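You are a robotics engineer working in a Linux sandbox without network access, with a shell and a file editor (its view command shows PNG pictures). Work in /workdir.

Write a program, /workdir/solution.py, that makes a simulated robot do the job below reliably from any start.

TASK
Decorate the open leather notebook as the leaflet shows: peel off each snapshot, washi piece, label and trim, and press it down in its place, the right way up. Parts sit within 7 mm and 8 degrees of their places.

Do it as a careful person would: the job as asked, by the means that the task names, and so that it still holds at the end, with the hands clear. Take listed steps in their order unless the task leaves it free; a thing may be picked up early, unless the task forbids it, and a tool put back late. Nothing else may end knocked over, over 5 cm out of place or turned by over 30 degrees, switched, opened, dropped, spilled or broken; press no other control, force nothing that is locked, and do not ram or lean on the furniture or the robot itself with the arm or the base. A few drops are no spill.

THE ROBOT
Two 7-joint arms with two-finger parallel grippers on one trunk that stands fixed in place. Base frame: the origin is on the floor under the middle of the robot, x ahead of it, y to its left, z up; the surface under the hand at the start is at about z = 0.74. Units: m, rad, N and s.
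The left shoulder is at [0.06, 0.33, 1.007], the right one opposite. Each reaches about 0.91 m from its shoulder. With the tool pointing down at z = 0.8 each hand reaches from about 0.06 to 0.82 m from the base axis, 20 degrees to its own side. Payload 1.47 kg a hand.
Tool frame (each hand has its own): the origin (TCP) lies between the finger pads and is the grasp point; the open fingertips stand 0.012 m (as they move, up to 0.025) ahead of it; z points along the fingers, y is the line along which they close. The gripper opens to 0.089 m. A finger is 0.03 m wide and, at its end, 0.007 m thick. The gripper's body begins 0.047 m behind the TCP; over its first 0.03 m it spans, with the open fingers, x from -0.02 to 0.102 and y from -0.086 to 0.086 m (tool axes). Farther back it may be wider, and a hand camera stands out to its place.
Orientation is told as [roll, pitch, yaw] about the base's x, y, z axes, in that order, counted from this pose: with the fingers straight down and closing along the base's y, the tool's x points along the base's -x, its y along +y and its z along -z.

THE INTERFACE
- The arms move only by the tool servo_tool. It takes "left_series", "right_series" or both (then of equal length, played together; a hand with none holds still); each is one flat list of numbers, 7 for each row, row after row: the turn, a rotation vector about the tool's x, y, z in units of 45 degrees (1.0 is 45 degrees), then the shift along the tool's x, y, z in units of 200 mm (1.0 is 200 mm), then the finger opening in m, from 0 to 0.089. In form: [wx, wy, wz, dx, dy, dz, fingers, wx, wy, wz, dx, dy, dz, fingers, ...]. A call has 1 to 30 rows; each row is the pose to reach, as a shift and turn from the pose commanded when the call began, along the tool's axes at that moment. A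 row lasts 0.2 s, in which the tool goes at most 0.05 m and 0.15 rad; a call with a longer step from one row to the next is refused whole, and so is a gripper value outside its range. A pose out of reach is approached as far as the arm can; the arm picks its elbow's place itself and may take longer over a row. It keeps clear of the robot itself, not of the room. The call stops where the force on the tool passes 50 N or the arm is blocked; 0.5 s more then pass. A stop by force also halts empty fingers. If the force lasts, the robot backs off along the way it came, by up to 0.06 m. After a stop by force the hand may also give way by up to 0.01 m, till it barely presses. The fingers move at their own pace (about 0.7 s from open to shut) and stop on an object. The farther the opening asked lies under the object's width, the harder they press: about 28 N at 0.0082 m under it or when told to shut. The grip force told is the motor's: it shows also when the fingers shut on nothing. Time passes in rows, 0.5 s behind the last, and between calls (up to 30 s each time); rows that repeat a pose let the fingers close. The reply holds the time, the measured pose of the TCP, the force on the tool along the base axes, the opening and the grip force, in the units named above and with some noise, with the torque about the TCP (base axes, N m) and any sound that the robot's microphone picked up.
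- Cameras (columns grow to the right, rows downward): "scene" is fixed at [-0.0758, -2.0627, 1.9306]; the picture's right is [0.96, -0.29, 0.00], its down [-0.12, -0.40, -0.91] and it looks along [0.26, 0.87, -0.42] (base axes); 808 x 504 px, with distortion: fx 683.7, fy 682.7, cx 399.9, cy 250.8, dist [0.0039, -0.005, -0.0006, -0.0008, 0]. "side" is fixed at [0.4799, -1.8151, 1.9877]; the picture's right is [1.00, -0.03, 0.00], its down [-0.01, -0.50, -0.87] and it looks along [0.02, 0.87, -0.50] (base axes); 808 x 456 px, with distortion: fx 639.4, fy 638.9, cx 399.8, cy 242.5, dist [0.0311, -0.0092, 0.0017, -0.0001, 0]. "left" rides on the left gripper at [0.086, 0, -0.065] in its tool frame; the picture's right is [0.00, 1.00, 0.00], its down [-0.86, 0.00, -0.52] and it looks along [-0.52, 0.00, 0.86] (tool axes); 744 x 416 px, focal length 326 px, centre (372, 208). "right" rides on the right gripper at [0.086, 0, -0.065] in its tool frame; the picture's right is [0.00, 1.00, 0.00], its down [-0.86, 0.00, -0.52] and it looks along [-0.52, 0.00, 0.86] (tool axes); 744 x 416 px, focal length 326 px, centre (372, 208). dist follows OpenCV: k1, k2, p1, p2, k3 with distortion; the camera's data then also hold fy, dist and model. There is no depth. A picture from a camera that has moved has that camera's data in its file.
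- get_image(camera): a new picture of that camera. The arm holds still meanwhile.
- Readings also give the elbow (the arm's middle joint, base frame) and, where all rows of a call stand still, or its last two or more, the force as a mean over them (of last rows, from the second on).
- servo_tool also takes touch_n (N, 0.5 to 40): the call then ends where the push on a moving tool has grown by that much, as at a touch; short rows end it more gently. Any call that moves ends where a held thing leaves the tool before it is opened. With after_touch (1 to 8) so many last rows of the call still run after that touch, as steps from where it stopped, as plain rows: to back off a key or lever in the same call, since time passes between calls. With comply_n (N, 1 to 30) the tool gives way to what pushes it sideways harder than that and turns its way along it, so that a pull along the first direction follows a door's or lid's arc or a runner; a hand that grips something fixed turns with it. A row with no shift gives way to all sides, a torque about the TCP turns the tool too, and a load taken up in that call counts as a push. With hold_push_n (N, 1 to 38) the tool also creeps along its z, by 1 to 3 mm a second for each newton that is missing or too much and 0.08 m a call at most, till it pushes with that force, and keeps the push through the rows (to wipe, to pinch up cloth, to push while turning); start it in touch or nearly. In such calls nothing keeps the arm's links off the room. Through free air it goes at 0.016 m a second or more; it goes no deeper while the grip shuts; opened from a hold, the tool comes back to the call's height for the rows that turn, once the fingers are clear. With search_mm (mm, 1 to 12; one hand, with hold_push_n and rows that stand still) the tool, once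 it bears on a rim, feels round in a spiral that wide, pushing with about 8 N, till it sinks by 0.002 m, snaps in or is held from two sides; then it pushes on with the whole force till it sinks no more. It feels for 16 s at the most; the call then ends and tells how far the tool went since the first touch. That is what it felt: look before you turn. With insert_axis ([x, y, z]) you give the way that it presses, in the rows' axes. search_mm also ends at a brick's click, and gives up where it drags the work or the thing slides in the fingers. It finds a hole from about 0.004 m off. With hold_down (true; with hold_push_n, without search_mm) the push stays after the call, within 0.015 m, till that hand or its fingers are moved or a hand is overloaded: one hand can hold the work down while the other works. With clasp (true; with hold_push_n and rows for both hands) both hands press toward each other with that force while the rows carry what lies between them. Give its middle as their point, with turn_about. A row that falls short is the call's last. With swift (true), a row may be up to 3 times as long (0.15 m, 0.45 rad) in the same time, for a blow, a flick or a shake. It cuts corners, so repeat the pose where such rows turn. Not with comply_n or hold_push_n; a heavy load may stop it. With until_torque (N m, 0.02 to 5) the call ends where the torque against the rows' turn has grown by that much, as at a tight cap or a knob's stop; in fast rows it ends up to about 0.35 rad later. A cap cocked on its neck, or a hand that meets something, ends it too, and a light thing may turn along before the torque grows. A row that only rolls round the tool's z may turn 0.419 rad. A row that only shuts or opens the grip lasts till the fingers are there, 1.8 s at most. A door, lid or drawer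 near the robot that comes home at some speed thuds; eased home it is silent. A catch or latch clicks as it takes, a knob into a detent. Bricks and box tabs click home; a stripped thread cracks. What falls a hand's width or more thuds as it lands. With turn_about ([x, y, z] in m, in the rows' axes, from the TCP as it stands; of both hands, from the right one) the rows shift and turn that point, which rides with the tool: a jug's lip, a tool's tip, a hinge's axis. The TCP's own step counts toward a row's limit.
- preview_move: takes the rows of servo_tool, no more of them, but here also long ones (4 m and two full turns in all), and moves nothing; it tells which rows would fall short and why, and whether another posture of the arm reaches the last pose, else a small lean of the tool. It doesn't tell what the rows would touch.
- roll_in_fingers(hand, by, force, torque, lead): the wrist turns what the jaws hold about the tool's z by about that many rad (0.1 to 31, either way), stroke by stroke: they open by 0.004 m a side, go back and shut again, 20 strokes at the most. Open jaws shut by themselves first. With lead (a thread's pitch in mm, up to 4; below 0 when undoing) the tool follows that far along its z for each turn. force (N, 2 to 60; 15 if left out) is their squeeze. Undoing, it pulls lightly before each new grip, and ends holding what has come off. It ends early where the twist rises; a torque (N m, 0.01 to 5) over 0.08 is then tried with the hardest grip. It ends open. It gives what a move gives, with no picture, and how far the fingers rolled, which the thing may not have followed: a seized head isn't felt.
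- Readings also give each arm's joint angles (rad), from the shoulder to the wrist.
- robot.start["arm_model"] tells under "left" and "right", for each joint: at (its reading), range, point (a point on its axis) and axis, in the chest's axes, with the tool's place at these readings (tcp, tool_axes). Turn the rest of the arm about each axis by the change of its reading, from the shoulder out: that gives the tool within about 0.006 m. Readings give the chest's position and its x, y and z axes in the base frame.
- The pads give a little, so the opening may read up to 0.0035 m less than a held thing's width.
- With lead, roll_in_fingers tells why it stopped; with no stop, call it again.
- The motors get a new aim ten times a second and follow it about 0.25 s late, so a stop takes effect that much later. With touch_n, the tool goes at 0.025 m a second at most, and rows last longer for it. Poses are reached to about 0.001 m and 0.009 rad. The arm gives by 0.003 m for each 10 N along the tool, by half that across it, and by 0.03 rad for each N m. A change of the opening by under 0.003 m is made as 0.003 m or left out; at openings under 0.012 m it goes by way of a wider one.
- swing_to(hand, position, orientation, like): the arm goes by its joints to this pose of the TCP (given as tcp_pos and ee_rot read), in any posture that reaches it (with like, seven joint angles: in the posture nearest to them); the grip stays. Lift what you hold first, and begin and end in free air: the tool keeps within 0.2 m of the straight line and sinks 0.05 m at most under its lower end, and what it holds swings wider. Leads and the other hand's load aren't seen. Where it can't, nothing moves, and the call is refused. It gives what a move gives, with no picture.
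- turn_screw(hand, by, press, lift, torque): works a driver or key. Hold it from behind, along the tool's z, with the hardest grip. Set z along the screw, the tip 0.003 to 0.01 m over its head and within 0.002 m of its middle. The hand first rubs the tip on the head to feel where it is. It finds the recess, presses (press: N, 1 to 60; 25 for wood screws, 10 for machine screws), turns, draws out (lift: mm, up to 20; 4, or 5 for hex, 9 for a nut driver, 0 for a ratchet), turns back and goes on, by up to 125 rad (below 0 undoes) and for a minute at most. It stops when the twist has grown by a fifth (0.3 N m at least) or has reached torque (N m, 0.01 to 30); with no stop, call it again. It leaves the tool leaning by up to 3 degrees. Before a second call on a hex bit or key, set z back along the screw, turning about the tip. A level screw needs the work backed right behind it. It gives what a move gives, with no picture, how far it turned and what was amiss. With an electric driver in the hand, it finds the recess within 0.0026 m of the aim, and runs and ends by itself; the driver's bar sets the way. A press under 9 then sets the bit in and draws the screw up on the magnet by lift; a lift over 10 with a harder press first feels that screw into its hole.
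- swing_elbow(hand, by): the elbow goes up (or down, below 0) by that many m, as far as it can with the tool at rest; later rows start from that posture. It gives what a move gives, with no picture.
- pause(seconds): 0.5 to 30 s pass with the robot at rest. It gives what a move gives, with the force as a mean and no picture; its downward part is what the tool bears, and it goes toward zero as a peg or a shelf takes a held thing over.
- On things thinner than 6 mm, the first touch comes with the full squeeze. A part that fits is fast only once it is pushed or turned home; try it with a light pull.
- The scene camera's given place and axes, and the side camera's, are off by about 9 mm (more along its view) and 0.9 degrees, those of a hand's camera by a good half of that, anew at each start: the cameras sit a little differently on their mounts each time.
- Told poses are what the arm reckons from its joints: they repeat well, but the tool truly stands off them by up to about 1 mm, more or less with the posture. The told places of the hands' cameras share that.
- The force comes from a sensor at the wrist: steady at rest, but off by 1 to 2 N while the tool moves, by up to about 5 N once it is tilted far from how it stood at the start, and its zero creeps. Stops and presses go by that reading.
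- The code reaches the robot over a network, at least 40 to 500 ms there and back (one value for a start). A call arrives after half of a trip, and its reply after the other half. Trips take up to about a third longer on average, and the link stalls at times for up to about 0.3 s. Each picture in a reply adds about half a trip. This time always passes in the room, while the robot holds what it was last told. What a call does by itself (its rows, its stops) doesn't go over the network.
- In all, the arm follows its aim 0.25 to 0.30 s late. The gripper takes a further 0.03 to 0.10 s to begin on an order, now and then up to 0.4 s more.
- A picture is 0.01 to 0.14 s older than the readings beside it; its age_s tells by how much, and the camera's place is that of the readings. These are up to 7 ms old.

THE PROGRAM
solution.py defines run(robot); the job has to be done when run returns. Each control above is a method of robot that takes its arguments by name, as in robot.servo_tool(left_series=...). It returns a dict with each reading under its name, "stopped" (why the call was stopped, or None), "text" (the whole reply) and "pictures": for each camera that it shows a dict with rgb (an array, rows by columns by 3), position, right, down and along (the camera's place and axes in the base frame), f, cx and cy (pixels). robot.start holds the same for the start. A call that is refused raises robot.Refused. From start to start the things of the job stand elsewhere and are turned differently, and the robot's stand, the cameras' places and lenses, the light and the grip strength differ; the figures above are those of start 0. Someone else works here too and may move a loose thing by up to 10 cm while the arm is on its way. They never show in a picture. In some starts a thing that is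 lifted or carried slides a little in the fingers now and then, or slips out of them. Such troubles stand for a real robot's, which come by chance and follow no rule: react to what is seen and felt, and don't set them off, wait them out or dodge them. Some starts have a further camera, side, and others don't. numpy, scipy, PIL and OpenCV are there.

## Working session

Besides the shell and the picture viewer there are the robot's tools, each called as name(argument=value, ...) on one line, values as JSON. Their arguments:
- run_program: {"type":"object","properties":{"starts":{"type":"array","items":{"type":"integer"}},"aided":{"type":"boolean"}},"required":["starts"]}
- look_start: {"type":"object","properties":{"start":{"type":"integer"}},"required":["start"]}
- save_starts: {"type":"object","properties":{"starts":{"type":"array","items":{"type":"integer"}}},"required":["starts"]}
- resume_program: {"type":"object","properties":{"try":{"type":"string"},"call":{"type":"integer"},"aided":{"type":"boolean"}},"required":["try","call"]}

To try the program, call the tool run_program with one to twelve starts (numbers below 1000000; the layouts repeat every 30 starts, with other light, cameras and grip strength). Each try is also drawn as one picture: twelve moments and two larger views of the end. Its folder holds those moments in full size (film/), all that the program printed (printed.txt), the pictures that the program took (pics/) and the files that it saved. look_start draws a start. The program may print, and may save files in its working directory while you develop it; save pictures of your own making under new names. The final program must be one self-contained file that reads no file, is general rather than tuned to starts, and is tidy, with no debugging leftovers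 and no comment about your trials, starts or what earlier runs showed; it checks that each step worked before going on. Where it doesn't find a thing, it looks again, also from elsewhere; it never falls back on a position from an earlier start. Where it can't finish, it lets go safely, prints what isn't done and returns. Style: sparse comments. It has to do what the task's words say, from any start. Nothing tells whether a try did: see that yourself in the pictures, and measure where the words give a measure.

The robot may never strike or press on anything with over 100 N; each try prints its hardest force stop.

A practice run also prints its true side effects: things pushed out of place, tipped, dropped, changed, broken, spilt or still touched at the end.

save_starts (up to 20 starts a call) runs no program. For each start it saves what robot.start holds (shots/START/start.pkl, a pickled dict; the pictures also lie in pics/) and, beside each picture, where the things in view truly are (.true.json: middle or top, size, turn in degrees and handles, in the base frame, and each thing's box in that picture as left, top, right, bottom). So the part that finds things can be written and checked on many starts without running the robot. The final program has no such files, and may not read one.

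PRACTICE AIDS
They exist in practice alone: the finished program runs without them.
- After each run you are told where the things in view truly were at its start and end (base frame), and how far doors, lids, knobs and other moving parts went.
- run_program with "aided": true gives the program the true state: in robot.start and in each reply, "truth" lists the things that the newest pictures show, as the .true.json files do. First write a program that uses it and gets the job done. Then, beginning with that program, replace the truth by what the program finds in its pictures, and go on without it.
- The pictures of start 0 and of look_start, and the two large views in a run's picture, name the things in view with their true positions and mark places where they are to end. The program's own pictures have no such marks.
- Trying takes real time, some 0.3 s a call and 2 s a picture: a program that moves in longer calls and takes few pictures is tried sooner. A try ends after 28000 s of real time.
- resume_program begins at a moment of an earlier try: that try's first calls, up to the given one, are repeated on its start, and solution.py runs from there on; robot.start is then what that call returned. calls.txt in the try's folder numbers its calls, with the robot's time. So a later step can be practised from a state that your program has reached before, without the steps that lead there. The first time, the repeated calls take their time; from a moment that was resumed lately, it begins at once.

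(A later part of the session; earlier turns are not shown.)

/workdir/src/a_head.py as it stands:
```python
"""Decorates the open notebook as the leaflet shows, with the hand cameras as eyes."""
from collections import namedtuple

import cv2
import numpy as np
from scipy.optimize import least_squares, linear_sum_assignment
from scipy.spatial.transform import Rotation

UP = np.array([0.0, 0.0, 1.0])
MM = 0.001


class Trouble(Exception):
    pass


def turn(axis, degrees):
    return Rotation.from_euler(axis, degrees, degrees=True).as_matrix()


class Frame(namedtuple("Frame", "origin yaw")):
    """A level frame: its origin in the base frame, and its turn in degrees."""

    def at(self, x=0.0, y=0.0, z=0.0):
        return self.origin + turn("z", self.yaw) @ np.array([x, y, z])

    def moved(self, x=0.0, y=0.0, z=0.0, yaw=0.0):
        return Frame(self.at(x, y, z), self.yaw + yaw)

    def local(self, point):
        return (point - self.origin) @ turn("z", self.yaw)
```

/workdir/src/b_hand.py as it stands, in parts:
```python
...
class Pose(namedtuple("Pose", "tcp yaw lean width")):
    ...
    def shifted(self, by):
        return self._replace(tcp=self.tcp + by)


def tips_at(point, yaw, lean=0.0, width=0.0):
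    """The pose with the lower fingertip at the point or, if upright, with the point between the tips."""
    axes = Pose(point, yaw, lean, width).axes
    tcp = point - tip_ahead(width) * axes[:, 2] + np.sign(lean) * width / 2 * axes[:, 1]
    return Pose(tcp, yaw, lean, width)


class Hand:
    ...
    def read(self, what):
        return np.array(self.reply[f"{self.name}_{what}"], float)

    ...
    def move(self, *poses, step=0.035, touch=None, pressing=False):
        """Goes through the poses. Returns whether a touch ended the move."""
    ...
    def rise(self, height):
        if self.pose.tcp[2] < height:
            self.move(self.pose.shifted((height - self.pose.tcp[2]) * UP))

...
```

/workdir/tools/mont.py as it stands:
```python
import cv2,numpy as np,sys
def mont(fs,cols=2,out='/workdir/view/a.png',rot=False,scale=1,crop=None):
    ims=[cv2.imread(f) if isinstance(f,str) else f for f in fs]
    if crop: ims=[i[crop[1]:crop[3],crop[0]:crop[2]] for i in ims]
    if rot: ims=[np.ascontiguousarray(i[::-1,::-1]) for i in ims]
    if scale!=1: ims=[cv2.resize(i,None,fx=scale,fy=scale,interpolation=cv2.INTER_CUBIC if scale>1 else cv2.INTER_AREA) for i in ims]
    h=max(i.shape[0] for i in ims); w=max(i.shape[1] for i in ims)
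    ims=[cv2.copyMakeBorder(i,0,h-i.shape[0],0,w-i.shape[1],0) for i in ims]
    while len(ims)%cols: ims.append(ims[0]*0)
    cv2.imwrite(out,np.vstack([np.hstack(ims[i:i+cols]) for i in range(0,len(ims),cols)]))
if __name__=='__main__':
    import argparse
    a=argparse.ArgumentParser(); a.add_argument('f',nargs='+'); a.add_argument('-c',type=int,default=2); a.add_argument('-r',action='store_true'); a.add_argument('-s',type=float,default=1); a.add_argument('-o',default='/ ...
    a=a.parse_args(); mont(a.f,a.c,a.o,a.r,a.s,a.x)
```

```bash
cd /workdir && cat runs/030_start4/printed.txt | cut -c1-200; ls runs/030_start4/pics | wc -l
```

```text
  park left t 7.5 F [ 0.2  0.  -0.1] w 0.0888 None
  park right t 15.5 F [0.4 0.3 0. ] w 0.0888 None
snow snapshot right Grasp(yaw=-90, side=1, pick=22, lay=22)
  above right t 19.4 F [ 0.6 -0.5  0.2] w 0.0281 ([0.496, -0.197, 0.819], -90.0, 0, [0.819, 0.819])
  scoop right t 24.7 F [-0.3  0.1 -0.6] w 0.0281 ([0.503, -0.197, 0.831], -90.0, 0, [0.819, 0.843])
  shut right t 26.3 F [ 1.  -0.5  2.2] w 0.0004 ([0.504, -0.196, 0.831], -90.0, 0, [0.819, 0.843])
    peel 0.1 0.3 [-0.1 -0.4 -0.1] 0.0004
    peel 0.22 0.5 [ 0.1 -0.2 -0.1] 0.0004
    peel 0.35 0.7 [ 0.3 -0.4 -0.4] 0.0004
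    peel 0.45 0.85 [ 0.2 -0.4 -0.1] 0.0004
    peel 0.5 0.95 [ 0.  -0.4 -0.4] 0.0004
    peel 0.55 1.1 [ 0.1 -0.6 -0.8] 0.0004
  peeled right t 35.4 F [0.4 0.  0. ] w 0.0004 ([0.515, -0.197, 0.877], -90.0, 69, [0.841, 0.912])
  over right t 38.8 F [ 0.2 -0.1 -0.6] w 0.0004 ([0.438, 0.033, 0.808], -90.0, 69, [0.772, 0.844])
  laid right t 43.4 F [ 0.7  0.2 -0.1] w 0.0004 ([0.423, 0.033, 0.765], -90.0, 0, [0.753, 0.777])
  open right t 45.3 F [-0.5 -0.2 -0.6] w 0.024 ([0.418, 0.033, 0.763], -90.0, 10, [0.753, 0.772])
  back right t 47.5 F [ 0.5 -0.1 -0.4] w 0.024 ([0.415, 0.033, 0.753], -90.0, 0, [0.753, 0.753])
  free right t 49.4 F [-0.1 -0.1 -0.4] w 0.0 ([0.415, 0.033, 0.753], -90.0, 0, [0.753, 0.753])
  F [[-4. -4. -4.]
 [-4. -4. -5.]
 [12. 13. 13.]]
  pressed right t 59.1 F [ 0.3 -0.2 -0.3] w 0.0 ([0.416, 0.033, 0.753], -90.0, 0, [0.753, 0.753])
  RESULT snow snapshot [-0.3  0.8  0. ] 0.0 book Frame(origin=array([0.44 , 0.1  , 0.753]), yaw=0.0) [0.405, 0.1, 0.779] -90.0
sunset snapshot right Grasp(yaw=-90, side=1, pick=22, lay=22)
  above right t 61.1 F [ 0.2 -0.3 -0.2] w 0.0281 ([0.486, -0.092, 0.819], -90.0, 0, [0.819, 0.819])
  scoop right t 66.4 F [-0.5  0.  -0.5] w 0.0281 ([0.491, -0.092, 0.828], -90.0, 0, [0.819, 0.836])
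  shut right t 68.0 F [-1.   1.5  2.3] w 0.0004 ([0.486, -0.092, 0.828], -90.0, 0, [0.819, 0.837])
    peel 0.1 0.3 [-1.4  2.3 -9.7] 0.0004
    peel 0.22 0.5 [ 1.2 -0.9  2.2] 0.0
TROUBLE the right hand fell short: stopped in row 1 (right hand): the held thing left the tool; the commanded pose is now the measured one
12, 1.491, -2.426]
right_elbow: [0.0702, -0.4689, 1.2701]
chest position: [-0.0001, 0.0001, 1.007]
chest axes: [[1.0, 0.0, 0.0], [0.0, 1.0, -0.0001], [0.0, 0.0001, 1.0]]
head pan, tilt: [0.187, 0.983]
]
chest axes: [[1.0, 0.0, 0.0], [0.0, 1.0, 0.0], [0.0, 0.0, 1.0]]
head pan, tilt: [0.187, 0.983]
stopped in row 1 (right hand): the held thing left the tool; the commanded pose is now the measured one
meadow snapshot right Grasp(yaw=-90, side=1, pick=30, lay=22)
  above right t 76.0 F [ 0.  -0.5 -0.5] w 0.0281 ([0.487, 0.293, 0.819], -90.0, 0, [0.819, 0.819])
  scoop right t 80.5 F [-0.3 -0.3 -0.7] w 0.0281 ([0.491, 0.293, 0.827], -90.0, 0, [0.819, 0.835])
  shut right t 82.1 F [-1.5  1.4  2. ] w 0.0004 ([0.491, 0.293, 0.827], -90.0, 0, [0.819, 0.836])
    peel 0.1 0.3 [-4.1  0.5 -6.4] 0.0004
    peel 0.22 0.5 [ -0.7  -2.8 -13. ] 0.0008
TROUBLE the right hand fell short: stopped in row 3 (right hand): the held thing left the tool; the commanded pose is now the measured one
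12, 1.491, -2.426]
right_elbow: [0.0702, -0.4689, 1.2701]
chest position: [-0.0001, 0.0001, 1.007]
chest axes: [[1.0, 0.0, 0.0], [0.0, 1.0, -0.0001], [0.0, 0.0001, 1.0]]
head pan, tilt: [0.187, 0.983]
]
chest axes: [[1.0, 0.0, 0.0], [0.0, 1.0, 0.0], [0.0, 0.0, 1.0]]
head pan, tilt: [0.187, 0.983]
stopped in row 3 (right hand): the held thing left the tool; the commanded pose is now the measured one
lake snapshot left Grasp(yaw=270, side=1, pick=22, lay=22)
  above left t 99.1 F [ 0.  -0.5  0.4] w 0.0281 ([0.506, 0.398, 0.819], -90.0, 0, [0.819, 0.819])
  scoop left t 104.4 F [-0.1 -0.1  0.5] w 0.0281 ([0.506, 0.398, 0.819], -90.0, 0, [0.819, 0.819])
  shut left t 106.1 F [-0.1 -0.3  0.6] w 0.0 ([0.506, 0.398, 0.819], -90.0, 0, [0.819, 0.819])
    peel 0.1 0.3 [-0.1 -0.1  0.4] 0.0
    peel 0.22 0.5 [-0.5 -0.2  0.5] 0.0
    peel 0.35 0.7 [-0.3  0.1  0.4] 0.0
    peel 0.45 0.85 [-0.5 -0.1  0.5] 0.0
    peel 0.5 0.95 [-0.6 -0.3  0. ] 0.0
    peel 0.55 1.1 [-0.3 -0.2  0.1] 0.0
  peeled left t 115.2 F [ 0.  -0.2  0.6] w 0.0 ([0.506, 0.398, 0.819], -90.0, 0, [0.819, 0.819])
  over left t 118.5 F [-0.2  0.1  0.5] w 0.0 ([0.506, 0.398, 0.819], -90.0, 0, [0.819, 0.819])
  laid left t 123.1 F [-0.4 -0.2  0.5] w 0.0 ([0.506, 0.398, 0.819], -90.0, 0, [0.819, 0.819])
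  open left t 125.0 F [-0.5 -0.2  0.8] w 0.024 ([0.506, 0.398, 0.819], -90.0, 0, [0.819, 0.819])
  back left t 127.2 F [ 0.  -0.3  0.1] w 0.024 ([0.506, 0.398, 0.819], -90.0, 0, [0.819, 0.819])
  free left t 129.1 F [-0.1  0.   0. ] w 0.0 ([0.506, 0.398, 0.819], -90.0, 0, [0.819, 0.819])
  F [[-6. -6. -6.]
 [ 3.  4.  3.]
 [13. 14. 15.]]
  pressed left t 138.8 F [0.  0.1 0.1] w 0.0 ([0.506, 0.397, 0.819], -90.0, 0, [0.819, 0.819])
  RESULT lake snapshot [  2.6 233.6  66. ] 0.0 book Frame(origin=array([0.446, 0.101, 0.753]), yaw=0.0) [0.411, 0.101, 0.779] -90.0
blue washi left Grasp(yaw=270, side=1, pick=22, lay=22)
  above left t 142.2 F [-0.2 -0.3  0.3] w 0.0281 ([0.353, -0.114, 0.787], 0.0, 0, [0.787, 0.787])
  scoop left t 147.5 F [-0.1 -0.2  0.3] w 0.0281 ([0.362, -0.114, 0.8], 0.0, 0, [0.787, 0.812])
  shut left t 149.1 F [-0.6 -0.9  2.7] w 0.0004 ([0.361, -0.115, 0.799], 0.0, 0, [0.787, 0.812])
    peel 0.1 0.3 [-0.2  0.   0.6] 0.0004
    peel 0.22 0.5 [-0.1 -0.4  0. ] 0.0004
    peel 0.35 0.7 [-0.3 -0.3  0.3] 0.0004
    peel 0.45 0.85 [-0.1 -0.1  0.5] 0.0004
    peel 0.5 0.95 [-0.3 -0.9  0.5] 0.0004
    peel 0.55 1.1 [-0.3  0.   0.3] 0.0004
  peeled left t 158.5 F [-0.4 -0.5  0.6] w 0.0004 ([0.374, -0.113, 0.879], 2.0, 70, [0.841, 0.916])
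  over left t 162.2 F [-0.4 -0.4  0.7] w 0.0004 ([0.528, 0.118, 0.808], 2.0, 70, [0.771, 0.846])
  laid left t 166.8 F [0.3 1.  4.1] w 0.0004 ([0.514, 0.117, 0.766], 0.0, 4, [0.753, 0.778])
  open left t 168.6 F [-0.3 -0.2  0.4] w 0.024 ([0.509, 0.117, 0.762], -1.0, 13, [0.753, 0.772])
  back left t 170.8 F [-0.5 -0.3  0.4] w 0.024 ([0.488, 0.117, 0.759], -1.0, 9, [0.753, 0.765])
  free left t 172.7 F [0.4 0.3 0. ] w 0.0004 ([0.503, 0.117, 0.832], -74.0, 90, [0.792, 0.872])
TROUBLE the left hand fell short: out of reach
llow a turn about the tool's z of: [5.76, -1.745]
chest position: [-0.0002, -0.0001, 1.007]
chest axes: [[1.0, 0.0, 0.0001], [0.0, 1.0, 0.0001], [-0.0001, -0.0001, 1.0]]
head pan, tilt: [0.187, 0.983]
Traceback (most recent call last):
  File "solution.py", line 271, in run
    try: (job.paper if part.shape=='paper' else job.trim)(part)
         ~~~~~~~~~~~~~~~~~~~~~~~~~~~~~~~~~~~~~~~~~~~~~~~~^^^^^^
  File "solution.py", line 228, in paper
    self.press(hand,part,yaw)
    ~~~~~~~~~~^^^^^^^^^^^^^^^
  File "solution.py", line 236, in press
    if first: hand.move(P(0.012)); first=False
              ~~~~~~~~~^^^^^^^^^^
  File "solution.py", line 122, in move
    raise Trouble(f"the {self.name} hand fell short: {stopped or 'out of reach'}")
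<run_path>.Trouble: the left hand fell short: out of reach

During handling of the above exception, another exception occurred:

Traceback (most recent call last):
  File "solution.py", line 275, in run
    print(h.reply['text'][-200:]); h.resync(); h.rise(0.95)
                                               ~~~~~~^^^^^^
  File "solution.py", line 127, in rise
    self.move(self.pose.shifted((height - self.pose.tcp[2]) * UP))
    ~~~~~~~~~^^^^^^^^^^^^^^^^^^^^^^^^^^^^^^^^^^^^^^^^^^^^^^^^^^^^^
  File "solution.py", line 122, in move
    raise Trouble(f"the {self.name} hand fell short: {stopped or 'out of reach'}")
<run_path>.Trouble: the left hand fell short: out of reach
82
```

View /workdir/runs/030_start4/film.png

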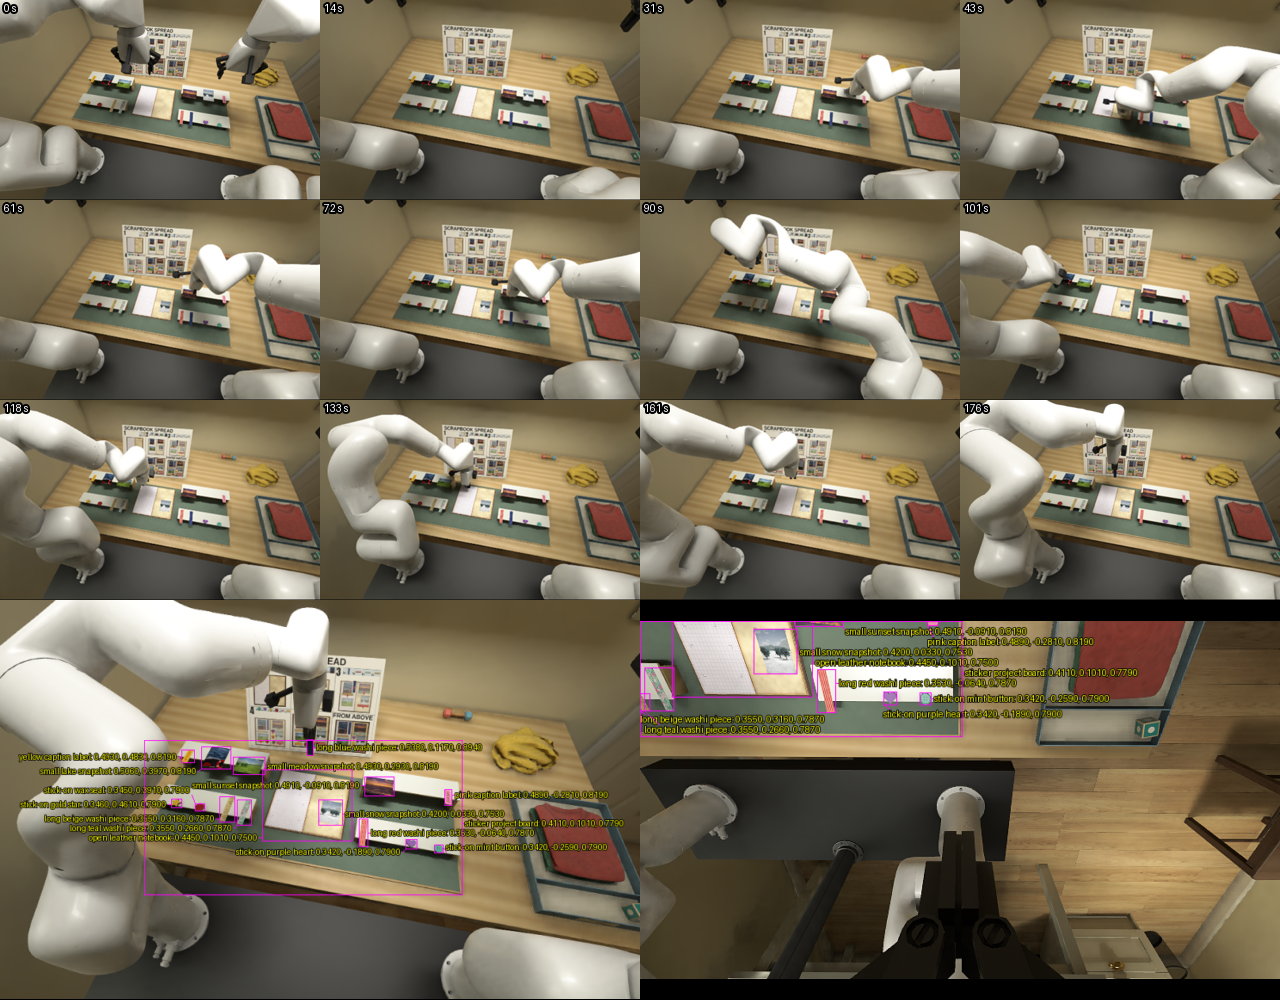

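```bash
cd /workdir && ls runs/030_start4/pics/*.png | xargs -n1 basename | tr '\n' ' '; cd runs/030_start4/pics; python3 /workdir/tools/mont.py -c 3 -x 130 110 620 416 $(ls *_right.png | sed -n '4,5p;13,18p') $(ls *_left.png | tail -n 7)
```

```text
000_left.png 000_right.png 000_scene.png 000_side.png 004_left.png 008_right.png 012_right.png 016_right.png 018_right.png 027_right.png 031_right.png 034_right.png 036_right.png 038_right.png 041_right.png 049_right.png 053_right.png 057_right.png 059_right.png 069_right.png 073_right.png 075_right.png 094_left.png 098_left.png 101_left.png 110_left.png 114_left.png 116_left.png 119_left.png 121_left.png 123_left.png 131_left.png 135_left.png 138_left.png 140_left.png 149_left.png 153_left.png 155_left.png 157_left.png 160_left.png 162_left.png 
```

View /workdir/view/a.png

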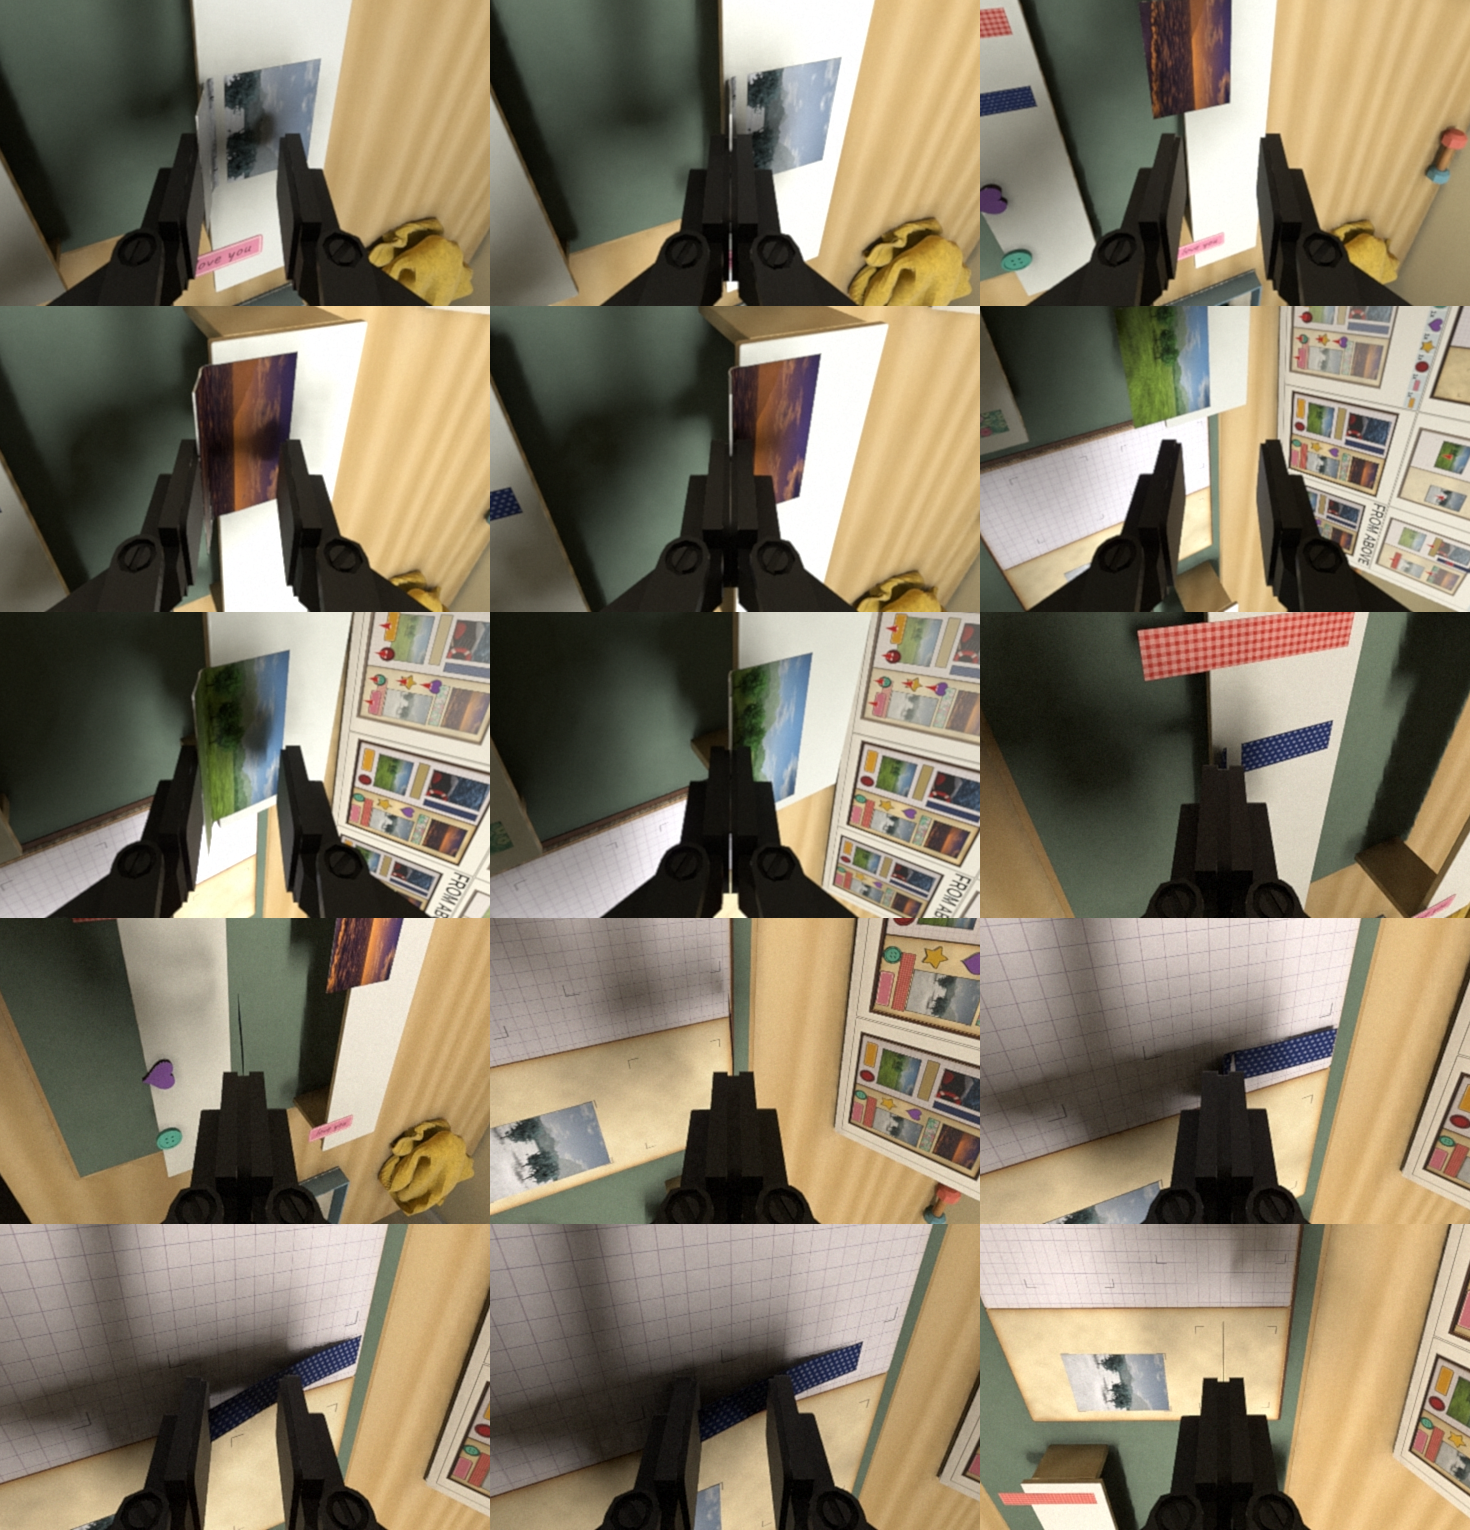

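```bash
cd /workdir && sed -n '1,50p' runs/030_start4/calls.txt | cut -c1-100; sed -n '118,140p' runs/030_start4/calls.txt | cut -c1-100
```

```text
1 6.3 s servo_tool
2 7.5 s swing_to
3 7.6 s get_image
4 13.9 s servo_tool
5 15.5 s swing_to
6 15.6 s get_image
7 15.7 s preview_move
8 19.4 s servo_tool
9 19.5 s get_image
10 20.9 s servo_tool
11 24.7 s servo_tool
12 24.8 s get_image
13 26.3 s servo_tool
14 26.5 s get_image
15 28.2 s servo_tool
16 29.4 s servo_tool
17 31.0 s servo_tool
18 32.2 s servo_tool
19 33.3 s servo_tool
20 34.5 s servo_tool
21 35.4 s servo_tool
22 35.5 s get_image
23 37.6 s servo_tool
24 38.8 s servo_tool
25 38.9 s get_image
26 43.4 s servo_tool
27 43.5 s get_image
28 45.3 s servo_tool
29 45.4 s get_image
30 47.5 s servo_tool
31 47.7 s get_image
32 49.4 s servo_tool
33 49.5 s get_image
34 50.8 s servo_tool
35 52.9 s servo_tool
36 55.0 s servo_tool
37 57.0 s servo_tool
38 57.9 s servo_tool
39 59.1 s servo_tool
40 59.3 s get_image
41 59.5 s preview_move
42 61.1 s servo_tool
43 61.2 s get_image
44 62.6 s servo_tool
45 66.4 s servo_tool
46 66.5 s get_image
47 68.0 s servo_tool
48 68.2 s get_image
49 69.5 s servo_tool
50 71.0 s servo_tool
118 151.0 s servo_tool
119 152.4 s servo_tool
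120 153.9 s servo_tool
121 155.1 s servo_tool
122 156.2 s servo_tool
123 157.4 s servo_tool
124 158.5 s servo_tool
125 158.6 s get_image
126 161.0 s servo_tool
127 162.2 s servo_tool
128 162.3 s get_image
129 166.8 s servo_tool
130 166.9 s get_image
131 168.6 s servo_tool
132 168.7 s get_image
133 170.8 s servo_tool
134 170.9 s get_image
135 172.7 s servo_tool
136 172.8 s get_image
137 174.1 s servo_tool
138 175.8 s servo_tool
```

```bash
cd /workdir && cat > exp/k1.py <<'E'
np.set_printoptions(precision=1,suppress=True,linewidth=200)
def run(robot):
    robot.start=robot.servo_tool(right_series=[0,0,0,0,0,0,0.0])
    h=Hand(robot,'right'); h.pose=h.pose._replace(width=0.0,yaw=h.pose.yaw-360*round((h.pose.yaw+90)/360))
    key='snow' if h.pose.tcp[1]<-0.15 else 'sunset'
    L=(76 if key=='snow' else 56)*2/3*MM
    p0=h.pose; pts=np.array([(0,0),(.1,.3),(.22,.5),(.35,.7),(.45,.85),(.5,.95),(.55,1.1)])*L
    s=np.r_[0,np.cumsum(np.linalg.norm(np.diff(pts,axis=0),axis=1))]
    for k,d in enumerate(np.arange(0.0012,s[-1],0.0012)):
        x,z=np.interp(d,s,pts[:,0]),np.interp(d,s,pts[:,1])
        try: h.move(p0.shifted(np.array([x,0,z])),pressing=True)
        except Trouble as e: print(e); break
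        line=f"{x*1e3:.1f} {z*1e3:.1f} {(h.read('tcp_pos')-p0.tcp)*1e3} F {h.read('force')} w {h.read('grip_width')}"
        if k%3==2:
            t=[t for t in robot.get_image(camera='right')['truth'] if key in t['name']][0]; line+=str((t['centre'],t['tilt'],t['foot_top_z']))
        print(line)
E
cat src/a_head.py src/b_hand.py src/c_parts.py exp/k1.py > solution.py
```

```text
(no output)
```

resume_program(try="030_start4", call=14, aided=true)

```text
start 4: the program ran to its end; ended at 76 s after 70 calls; force stops 0; side effects: spread snow is still touched; picture: runs/031_start4/film.png
truly, at the start (base frame, m): small lake snapshot middle [0.498, 0.397, 0.819], turned -90.0 degrees; small meadow snapshot middle [0.486, 0.292, 0.819], turned -90.0 degrees; small sunset snapshot middle [0.486, -0.092, 0.819], turned -90.0 degrees; small snow snapshot middle [0.496, -0.197, 0.819], turned -90.0 degrees; long beige washi piece middle [0.348, 0.315, 0.787], turned 0.0 degrees; long teal washi piece middle [0.348, 0.265, 0.787], turned 0.0 degrees; long red washi piece middle [0.348, -0.065, 0.787], turned 0.0 degrees; long blue washi piece middle [0.348, -0.115, 0.787], turned 0.0 degrees; yellow caption label middle [0.485, 0.482, 0.819], turned 0.0 degrees; pink caption label middle [0.485, -0.282, 0.819], turned 0.0 degrees; stick-on wax seal middle [0.337, 0.39, 0.79], turned -90.0 degrees; stick-on gold star middle [0.338, 0.46, 0.79], turned -90.0 degrees; stick-on purple heart middle [0.337, -0.19, 0.79], turned -90.0 degrees; stick-on mint button middle [0.337, -0.26, 0.79], turned -90.0 degrees; sticker project board middle [0.405, 0.1, 0.779], turned -90.0 degrees; open leather notebook middle [0.44, 0.1, 0.75], turned -90.0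 degrees
truly, at the end (base frame, m): small lake snapshot middle [0.498, 0.397, 0.819], turned -90.0 degrees; small meadow snapshot middle [0.486, 0.292, 0.819], turned -90.0 degrees; small sunset snapshot middle [0.486, -0.092, 0.819], turned -90.0 degrees; small snow snapshot middle [0.516, -0.196, 0.861], turned -90.0 degrees; long beige washi piece middle [0.348, 0.315, 0.787], turned 0.0 degrees; long teal washi piece middle [0.348, 0.265, 0.787], turned 0.0 degrees; long red washi piece middle [0.348, -0.065, 0.787], turned 0.0 degrees; long blue washi piece middle [0.348, -0.115, 0.787], turned 0.0 degrees; yellow caption label middle [0.485, 0.482, 0.819], turned 0.0 degrees; pink caption label middle [0.485, -0.282, 0.819], turned 0.0 degrees; stick-on wax seal middle [0.337, 0.39, 0.79], turned -90.0 degrees; stick-on gold star middle [0.338, 0.46, 0.79], turned -90.0 degrees; stick-on purple heart middle [0.337, -0.19, 0.79], turned -90.0 degrees; stick-on mint button middle [0.337, -0.26, 0.79], turned -90.0 degrees; open leather notebook middle [0.44, 0.1, 0.75], turned -90.0 degrees; sticker project board middle [0.405, 0.1, 0.779], turned -90.0 degrees

7.3 19.0 [ 7.3  0.1 18.6] F [ 0.  -0.4 -0.6] w 0.0004
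7.9 20.0 [ 8.7 -0.9 19.5] F [-0.2 -0.6 -0.6] w 0.0004([0.51, -0.197, 0.84], 33, [0.819, 0.861])
8.6 21.0 [ 8.5 -1.  20.5] F [ 0.  -0.7 -0.6] w 0.0004
9.2 22.0 [ 9.6 -0.5 21.7] F [ 0.2 -0.2 -0.1] w 0.0004
9.8 23.1 [10.6 -0.4 23.1] F [ 0.1 -0.3 -0.2] w 0.0004([0.512, -0.196, 0.842], 37, [0.819, 0.865])
10.4 24.1 [10.5 -0.5 22.9] F [ 0.3 -0.3  0. ] w 0.0004
11.0 25.1 [11.3 -0.2 24.1] F [-0.1 -0.5 -0.1] w 0.0004
11.7 26.1 [12.4  0.  25. ] F [ 0.1 -0.3 -0.2] w 0.0004([0.513, -0.196, 0.843], 40, [0.819, 0.867])
12.3 27.1 [12.3 -0.2 26.1] F [-0.2 -0.9 -0.2] w 0.0004
13.0 28.2 [13.2  0.  27.2] F [ 0.2 -0.5 -0.1] w 0.0004
13.6 29.2 [14.3 -0.7 28. ] F [ 0.2 -0.6 -0.3] w 0.0004([0.514, -0.197, 0.844], 43, [0.819, 0.87])
14.3 30.2 [14.2 -0.7 29.2] F [-0.1 -0.7 -0.3] w 0.0004
14.9 31.2 [15.3 -0.5 30.4] F [ 0.1 -0.7  0.1] w 0.0004
15.6 32.2 [16.6 -0.3 32. ] F [ 0.2 -0.5 -0.3] w 0.0004([0.515, -0.196, 0.846], 48, [0.819, 0.874])
16.2 33.2 [16.5 -0.5 32.7] F [ 0.2 -0.4 -0.3] w 0.0004
16.9 34.2 [17.5 -0.1 33.9] F [ 0.5 -0.9 -0.2] w 0.0004
17.6 35.2 [18.6 -0.8 35. ] F [ 0.4 -0.5 -0.3] w 0.0004([0.516, -0.197, 0.848], 51, [0.819, 0.877])
18.2 36.2 [18.5 -0.8 35. ] F [ 0.6 -0.4 -0.5] w 0.0004
18.9 37.2 [19.4 -0.5 36.4] F [ 0.5 -0.3  0.2] w 0.0004
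19.5 38.2 [20.3 -0.5 37.5] F [ 0.  -0.2  0.1] w 0.0004([0.516, -0.196, 0.849], 55, [0.819, 0.879])
20.2 39.2 [20.4 -0.7 38.3] F [ 0.4 -0.5 -0.2] w 0.0004
20.9 40.2 [21.3 -0.3 39.7] F [-0.1 -0.5 -0.5] w 0.0004
21.5 41.2 [22.3  0.  40.5] F [ 0.3 -0.3 -0.4] w 0.0004([0.517, -0.196, 0.851], 57, [0.819, 0.882])
22.2 42.2 [22.9 -0.1 42. ] F [ 0.1 -0.4  0.2] w 0.0004
22.9 43.2 [23.2 -1.3 42.8] F [ 0.  -0.2  0.2] w 0.0004
23.4 44.3 [24.5 -0.6 44.2] F [ 0.1 -0.3  0.2] w 0.0004([0.516, -0.196, 0.852], 63, [0.819, 0.886])
23.9 45.3 [23.9 -0.9 45. ] F [ 0.5  0.  -0.2] w 0.0004
24.5 46.4 [25.1 -0.5 46.4] F [ 0.3 -0.2 -0.1] w 0.0004
25.0 47.5 [25.1 -0.4 47.3] F [ 0.2  0.2 -0.6] w 0.0004([0.514, -0.196, 0.854], 66, [0.819, 0.889])
25.5 48.6 [26.2 -0.3 48.3] F [ 0.2  0.  -0.2] w 0.0004
25.9 49.7 [26.1 -0.4 49.5] F [ 0.2  0.1 -0.4] w 0.0004
26.2 50.9 [27.3  0.2 50.4] F [ 0.3 -0.4 -0.2] w 0.0004([0.515, -0.196, 0.857], 69, [0.821, 0.892])
26.6 52.0 [27.1  0.1 51.6] F [-0.1  0.2 -0.3] w 0.0004
27.0 53.1 [27.5 -1.1 52.3] F [ 0.1  0.  -0.5] w 0.0004
27.4 54.3 [28.5 -0.7 53.8] F [-0.1 -0.6 -0.2] w 0.0004([0.516, -0.196, 0.86], 69, [0.824, 0.895])
27.8 55.4 [28.7 -0.5 54.8] F [ 0.1 -0.5 -0.3] w 0.0004
```

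resume_program(try="030_start4", call=48, aided=true)

```text
start 4: the program ran to its end; ended at 81 s after 16 calls; force stops 0; side effects: none; picture: runs/032_start4/film.png
truly, at the start (base frame, m): small lake snapshot middle [0.498, 0.397, 0.819], turned -90.0 degrees; small meadow snapshot middle [0.486, 0.292, 0.819], turned -90.0 degrees; small sunset snapshot middle [0.486, -0.092, 0.819], turned -90.0 degrees; small snow snapshot middle [0.496, -0.197, 0.819], turned -90.0 degrees; long beige washi piece middle [0.348, 0.315, 0.787], turned 0.0 degrees; long teal washi piece middle [0.348, 0.265, 0.787], turned 0.0 degrees; long red washi piece middle [0.348, -0.065, 0.787], turned 0.0 degrees; long blue washi piece middle [0.348, -0.115, 0.787], turned 0.0 degrees; yellow caption label middle [0.485, 0.482, 0.819], turned 0.0 degrees; pink caption label middle [0.485, -0.282, 0.819], turned 0.0 degrees; stick-on wax seal middle [0.337, 0.39, 0.79], turned -90.0 degrees; stick-on gold star middle [0.338, 0.46, 0.79], turned -90.0 degrees; stick-on purple heart middle [0.337, -0.19, 0.79], turned -90.0 degrees; stick-on mint button middle [0.337, -0.26, 0.79], turned -90.0 degrees; sticker project board middle [0.405, 0.1, 0.779], turned -90.0 degrees; open leather notebook middle [0.44, 0.1, 0.75], turned -90.0 degrees
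truly, at the end (base frame, m): small lake snapshot middle [0.498, 0.397, 0.819], turned -90.0 degrees; small meadow snapshot middle [0.486, 0.292, 0.819], turned -90.0 degrees; small sunset snapshot middle [0.486, -0.092, 0.819], turned -90.0 degrees; small snow snapshot middle [0.416, 0.033, 0.753], turned -90.0 degrees; long beige washi piece middle [0.348, 0.315, 0.787], turned 0.0 degrees; long teal washi piece middle [0.348, 0.265, 0.787], turned 0.0 degrees; long red washi piece middle [0.348, -0.065, 0.787], turned 0.0 degrees; long blue washi piece middle [0.348, -0.115, 0.787], turned 0.0 degrees; yellow caption label middle [0.485, 0.482, 0.819], turned 0.0 degrees; pink caption label middle [0.485, -0.282, 0.819], turned 0.0 degrees; stick-on wax seal middle [0.337, 0.39, 0.79], turned -90.0 degrees; stick-on gold star middle [0.338, 0.46, 0.79], turned -90.0 degrees; stick-on purple heart middle [0.337, -0.19, 0.79], turned -90.0 degrees; stick-on mint button middle [0.337, -0.26, 0.79], turned -90.0 degrees; open leather notebook middle [0.44, 0.1, 0.75], turned -90.0 degrees; sticker project board middle [0.405, 0.1, 0.779], turned -90.0 degrees
0.4 1.1 [ 0.1 -0.4  0.1] F [ 0.9  0.3 -0.3] w 0.0004
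0.8 2.3 [-0.3 -0.3  1.6] F [-1.7 -1.6 -1.9] w 0.0004
1.1 3.4 [-0.4 -0.1  2.3] F [-2.3 -0.5 -2. ] w 0.0004([0.486, -0.092, 0.828], 0, [0.819, 0.837])
1.5 4.6 [-0.2  0.4  3.1] F [-4.  -1.1 -1.9] w 0.0004
1.9 5.7 [-0.3  0.4  3.9] F [-3.6  0.1 -3.3] w 0.0004
2.3 6.8 [-0.2  0.1  4.7] F [-3.1  0.  -3.7] w 0.0004([0.486, -0.092, 0.828], 0, [0.819, 0.837])
2.7 8.0 [1.9 0.2 7.3] F [-1.1  0.6 -5.2] w 0.0008
3.0 9.1 [3.1 0.6 8.6] F [-0.9 -0.1 -3.4] w 0.0004
3.4 10.2 [2.9 0.6 8.6] F [-0.6  1.1 -6. ] w 0.0004([0.486, -0.092, 0.828], 0, [0.819, 0.838])
3.8 11.4 [3.8 0.3 8.7] F [-0.6  0.4 -8.9] w 0.0004
4.5 12.4 [ 8.   1.5 16.3] F [ 0.7 -1.7  1.3] w 0.0
the right hand fell short: stopped in row 1 (right hand): the held thing left the tool; the commanded pose is now the measured one
```

```bash
cd /workdir && head -18 runs/031_start4/printed.txt | cut -c1-130; cd runs/032_start4/pics; ls; python3 /workdir/tools/mont.py -c 3 -s 2 -x 270 130 490 360 $(ls *_right.png | tail -n 3)
```

```text
0.4 1.1 [0.1 0.  0. ] F [ 1.8 -0.4  0.3] w 0.0004
0.8 2.3 [ 0.4 -0.1  1.5] F [ 0.1 -0.5 -0.3] w 0.0004
1.1 3.4 [0.6 0.  2.9] F [ 0.4 -0.5  0. ] w 0.0004([0.504, -0.196, 0.832], 6, [0.819, 0.846])
1.5 4.6 [1.6 0.3 4.1] F [ 0.4 -0.2  0.3] w 0.0004
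1.9 5.7 [ 1.7 -0.9  4.9] F [ 0.1 -0.5  0. ] w 0.0004
2.3 6.8 [ 2.  -0.9  6.2] F [ 0.4 -0.5 -0.1] w 0.0004([0.505, -0.197, 0.834], 12, [0.819, 0.848])
2.7 8.0 [ 2.8 -0.7  7. ] F [-0.1 -0.7  0. ] w 0.0004
3.0 9.1 [ 2.9 -0.6  8.1] F [ 0.9 -0.5 -0.9] w 0.0004
3.4 10.2 [ 2.9 -0.5  9.4] F [ 0.2 -0.3 -0.7] w 0.0004([0.506, -0.196, 0.835], 19, [0.819, 0.851])
3.8 11.4 [ 4.  -0.7 10.5] F [ 0.5 -0.4 -0.1] w 0.0004
4.2 12.5 [ 4.4 -0.4 11.7] F [ 1.2 -0.5 -0.6] w 0.0004
4.6 13.7 [ 4.3 -0.4 12.9] F [ 0.  -0.5 -0.7] w 0.0004([0.507, -0.196, 0.837], 25, [0.819, 0.855])
4.9 14.8 [ 5.3 -0.3 14.2] F [ 0.1 -0.4 -0.6] w 0.0004
5.5 15.9 [ 5.4 -0.4 15.2] F [ 0.2 -0.3 -0.5] w 0.0004
6.1 16.9 [ 6.4 -0.4 16.3] F [ 0.1 -0.4 -0.2] w 0.0004([0.508, -0.196, 0.838], 30, [0.819, 0.858])
6.7 17.9 [ 6.4 -0.3 17.1] F [ 0.5 -0.1  0. ] w 0.0004
7.3 19.0 [ 7.3  0.1 18.6] F [ 0.  -0.4 -0.6] w 0.0004
7.9 20.0 [ 8.7 -0.9 19.5] F [-0.2 -0.6 -0.6] w 0.0004([0.51, -0.197, 0.84], 33, [0.819, 0.861])
062_right.json
062_right.png
068_right.json
068_right.png
072_right.json
072_right.png
077_right.json
077_right.png
```

View /workdir/view/a.png

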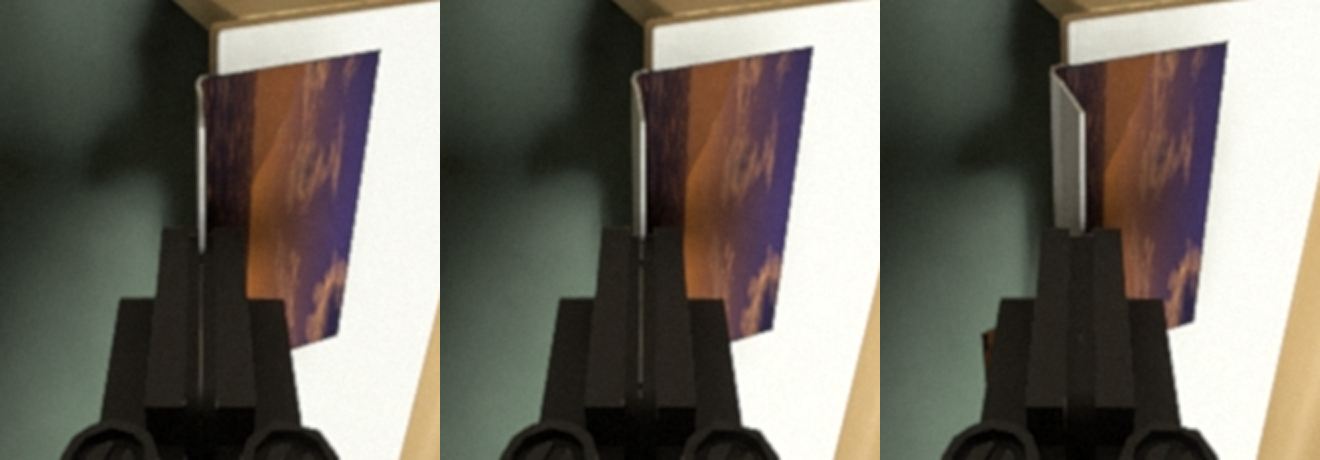

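```bash
cd /workdir && cat > exp/k2.py <<'E'
np.set_printoptions(precision=1,suppress=True,linewidth=200)
def tr(robot,key,cam='right'):
    return [t for t in robot.get_image(camera=cam)['truth'] if key in t['name']][0]
def attempt(robot,h,key,length,lean,grip,path,shutup=0,n=8):
    yaw=-90; dip=np.radians(90-lean); flap=length/3
    P=lambda point,w=0.0,l=lean: tips_at(point,yaw,l,w)
    t=tr(robot,key); src=Frame(np.array([*t['centre'][:2],0.819]),0); edge=src.moved(flap-length/2)
    arc=lambda t,ahead=0: edge.at(ahead-flap*np.cos(t)+grip*np.cos(dip),0,flap*np.sin(t)-grip*np.sin(dip))
    w=0.034
    hand=h
    hand.move(P(arc(0,-5*MM)+0.03*UP,w))
    hand.move(P(arc(0,-5*MM),w),*[P(arc(t,0),w) for t in np.linspace(0,dip,5)],step=0.005)
    T=arc(dip,0)+shutup*UP
    hand.move(P(T,0.026),P(T,0.018),P(T,0.01),P(T),P(T),pressing=True)
    t=tr(robot,key); print('ATTEMPT',lean,grip,path,h.read('force'),h.read('grip_width'),t['centre'],t['tilt'],t['foot_top_z'])
    p0=h.pose
    for k in range(1,n+1):
        x,z=np.array(path)*k/n*MM
        try: h.move(p0.shifted(np.array([x,0,z])),pressing=True)
        except Trouble as e: print(e); break
        line=f"  {x*1e3:.1f} {z*1e3:.1f} {(h.read('tcp_pos')-p0.tcp)*1e3} F {h.read('force')} w {h.read('grip_width')}"
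        if k%2==0:
            t=tr(robot,key); line+=str((t['centre'],t['tilt'],t['foot_top_z']))
        print(line)
        if np.linalg.norm(h.read('force'))>7: break
    t=tr(robot,key)
    if t['tilt']>3: print('PEELED'); return True
    h.move(h.pose._replace(width=0.03),pressing=True); h.move(h.pose.shifted(np.array([-0.025,0,0])),step=0.005); h.move(h.pose.shifted(0.07*UP))
def run(robot):
    robot.start=robot.servo_tool(right_series=[0,0,0,0,0,0,0.028])
    h=Hand(robot,'right'); h.pose=h.pose._replace(width=0.028,yaw=h.pose.yaw-360*round((h.pose.yaw+90)/360))
    for lean,grip,path,up in [(22,.014,(-4,10),0.001),(22,.014,(0,10),0.001),(35,.014,(0,10),0.001),(10,.014,(8,8),0.001)]:
        try:
            if attempt(robot,h,'sunset',0.056,lean,grip,path,up): break
        except Trouble as e: print(e); h.rise(0.9)
E
cat src/a_head.py src/b_hand.py src/c_parts.py exp/k2.py > solution.py
```

```text
(no output)
```

resume_program(try="030_start4", call=43, aided=true)

```text
start 4: the program ran to its end; ended at 135 s after 74 calls; force stops 0; side effects: none; picture: runs/033_start4/film.png
truly, at the start (base frame, m): small lake snapshot middle [0.498, 0.397, 0.819], turned -90.0 degrees; small meadow snapshot middle [0.486, 0.292, 0.819], turned -90.0 degrees; small sunset snapshot middle [0.486, -0.092, 0.819], turned -90.0 degrees; small snow snapshot middle [0.496, -0.197, 0.819], turned -90.0 degrees; long beige washi piece middle [0.348, 0.315, 0.787], turned 0.0 degrees; long teal washi piece middle [0.348, 0.265, 0.787], turned 0.0 degrees; long red washi piece middle [0.348, -0.065, 0.787], turned 0.0 degrees; long blue washi piece middle [0.348, -0.115, 0.787], turned 0.0 degrees; yellow caption label middle [0.485, 0.482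, 0.819], turned 0.0 degrees; pink caption label middle [0.485, -0.282, 0.819], turned 0.0 degrees; stick-on wax seal middle [0.337, 0.39, 0.79], turned -90.0 degrees; stick-on gold star middle [0.338, 0.46, 0.79], turned -90.0 degrees; stick-on purple heart middle [0.337, -0.19, 0.79], turned -90.0 degrees; stick-on mint button middle [0.337, -0.26, 0.79], turned -90.0 degrees; sticker project board middle [0.405, 0.1, 0.779], turned -90.0 degrees; open leather notebook middle [0.44, 0.1, 0.75], turned -90.0 degrees
truly, at the end (base frame, m): small lake snapshot middle [0.498, 0.398, 0.819], turned -90.0 degrees; small meadow snapshot middle [0.487, 0.292, 0.819], turned -90.0 degrees; small sunset snapshot middle [0.488, -0.092, 0.819], turned -90.0 degrees; small snow snapshot middle [0.417, 0.033, 0.753], turned -90.0 degrees; long beige washi piece middle [0.349, 0.315, 0.787], turned 0.0 degrees; long teal washi piece middle [0.349, 0.265, 0.787], turned 0.0 degrees; long red washi piece middle [0.35, -0.065, 0.787], turned 0.0 degrees; long blue washi piece middle [0.35, -0.115, 0.787], turned 0.0 degrees; yellow caption label middle [0.485, 0.482, 0.819], turned 0.0 degrees; pink caption label middle [0.488, -0.282, 0.819], turned 0.0 degrees; stick-on wax seal middle [0.337, 0.39, 0.79], turned -90.0 degrees; stick-on gold star middle [0.339, 0.46, 0.79], turned -90.0 degrees; stick-on purple heart middle [0.339, -0.19, 0.79], turned -90.0 degrees; stick-on mint button middle [0.34, -0.26, 0.79], turned -90.0 degrees; sticker project board middle [0.406, 0.1, 0.779], turned -90.0 degrees; open leather notebook middle [0.442, 0.101, 0.75], turned -90.0 degrees
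ATTEMPT 22 0.014 (-4, 10) [-1.8 -1.1 -0.7] 0.0004 [0.492, -0.092, 0.828] 0 [0.819, 0.837]
  -0.5 1.2 [-0.9 -0.3  0.5] F [-0.9 -0.1 -2.2] w 0.0004
  -1.0 2.5 [-0.8  0.   1.3] F [-0.5 -2.  -3.3] w 0.0004([0.492, -0.092, 0.828], 0, [0.819, 0.837])
  -1.5 3.8 [-1.7 -0.1  2.6] F [ 0.5 -0.8 -4.1] w 0.0004
  -2.0 5.0 [-2.  -0.2  4. ] F [-0.5  0.3 -3.7] w 0.0004([0.492, -0.092, 0.828], 0, [0.819, 0.837])
  -2.5 6.2 [-2.7 -0.3  5.4] F [ 0.8 -0.5 -4.3] w 0.0004
  -3.0 7.5 [-2.9 -0.1  6.5] F [-0.1 -1.8 -3.5] w 0.0004([0.492, -0.092, 0.828], 0, [0.819, 0.837])
  -3.5 8.8 [-3.5  0.   7.8] F [ 2.  -0.3 -5.4] w 0.0004
  -4.0 10.0 [-4.  -0.2  8.6] F [ 0.8  0.4 -4.1] w 0.0004([0.492, -0.092, 0.828], 0, [0.819, 0.837])
ATTEMPT 22 0.014 (0, 10) [-0.7 -0.7 -0.3] 0.0004 [0.492, -0.092, 0.828] 0 [0.819, 0.837]
  0.0 1.2 [ 0.1 -0.1  0.2] F [-0.2  0.3 -0.9] w 0.0004
  0.0 2.5 [-0.1 -0.3  1.4] F [-0.4  0.2 -2.4] w 0.0004([0.492, -0.092, 0.828], 0, [0.819, 0.837])
  0.0 3.8 [-0.6 -0.1  2.4] F [-0.8  0.2 -3.1] w 0.0004
  0.0 5.0 [-0.8  0.   3.4] F [-2.5  0.  -4. ] w 0.0004([0.492, -0.092, 0.828], 0, [0.819, 0.837])
  0.0 6.2 [-1.2  0.   4.5] F [-3.2  0.  -5.1] w 0.0004
  0.0 7.5 [-1.7  0.2  5.7] F [-3.3 -0.5 -4.9] w 0.0004([0.492, -0.092, 0.828], 0, [0.819, 0.837])
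  0.0 8.8 [-1.9  0.   6.8] F [-4.9 -0.8 -4. ] w 0.0004
  0.0 10.0 [-1.6  0.5  7.7] F [-4.6 -0.6 -3.8] w 0.0004([0.493, -0.092, 0.828], 0, [0.819, 0.837])
ATTEMPT 35 0.014 (0, 10) [ 2.3  0.8 -0.5] 0.0004 [0.491, -0.091, 0.827] 0 [0.819, 0.835]
  0.0 1.2 [0.2 0.2 0.3] F [ 1.4  0.5 -0.5] w 0.0004
  0.0 2.5 [0.3 0.2 0.4] F [ 3.3  0.8 -3.9] w 0.0004([0.491, -0.091, 0.827], 0, [0.819, 0.835])
  0.0 3.8 [0.3 0.2 0.6] F [ 1.2  0.7 -7. ] w 0.0004
ATTEMPT 10 0.014 (8, 8) [ 1.9  0.5 -0.4] 0.0004 [0.496, -0.092, 0.829] 0 [0.819, 0.838]
  1.0 1.0 [ 0.6 -0.1  0.5] F [ 1.8  0.  -0.4] w 0.0004
  2.0 2.0 [ 0.6 -0.3  0.6] F [-1.7 -0.4 -0.4] w 0.0004([0.496, -0.092, 0.829], 0, [0.819, 0.838])
  3.0 3.0 [0.9 0.  1.4] F [-3.6 -0.7 -1. ] w 0.0004
  4.0 4.0 [1.  0.2 1.9] F [-5.4  0.2 -1.9] w 0.0004([0.496, -0.092, 0.829], 0, [0.819, 0.838])
  5.0 5.0 [1.2 0.1 2.7] F [-6.9 -0.3 -1.1] w 0.0004
  6.0 6.0 [1.3 0.2 2.9] F [-8.8 -0.8 -2.2] w 0.0004([0.496, -0.092, 0.829], 0, [0.819, 0.838])
```

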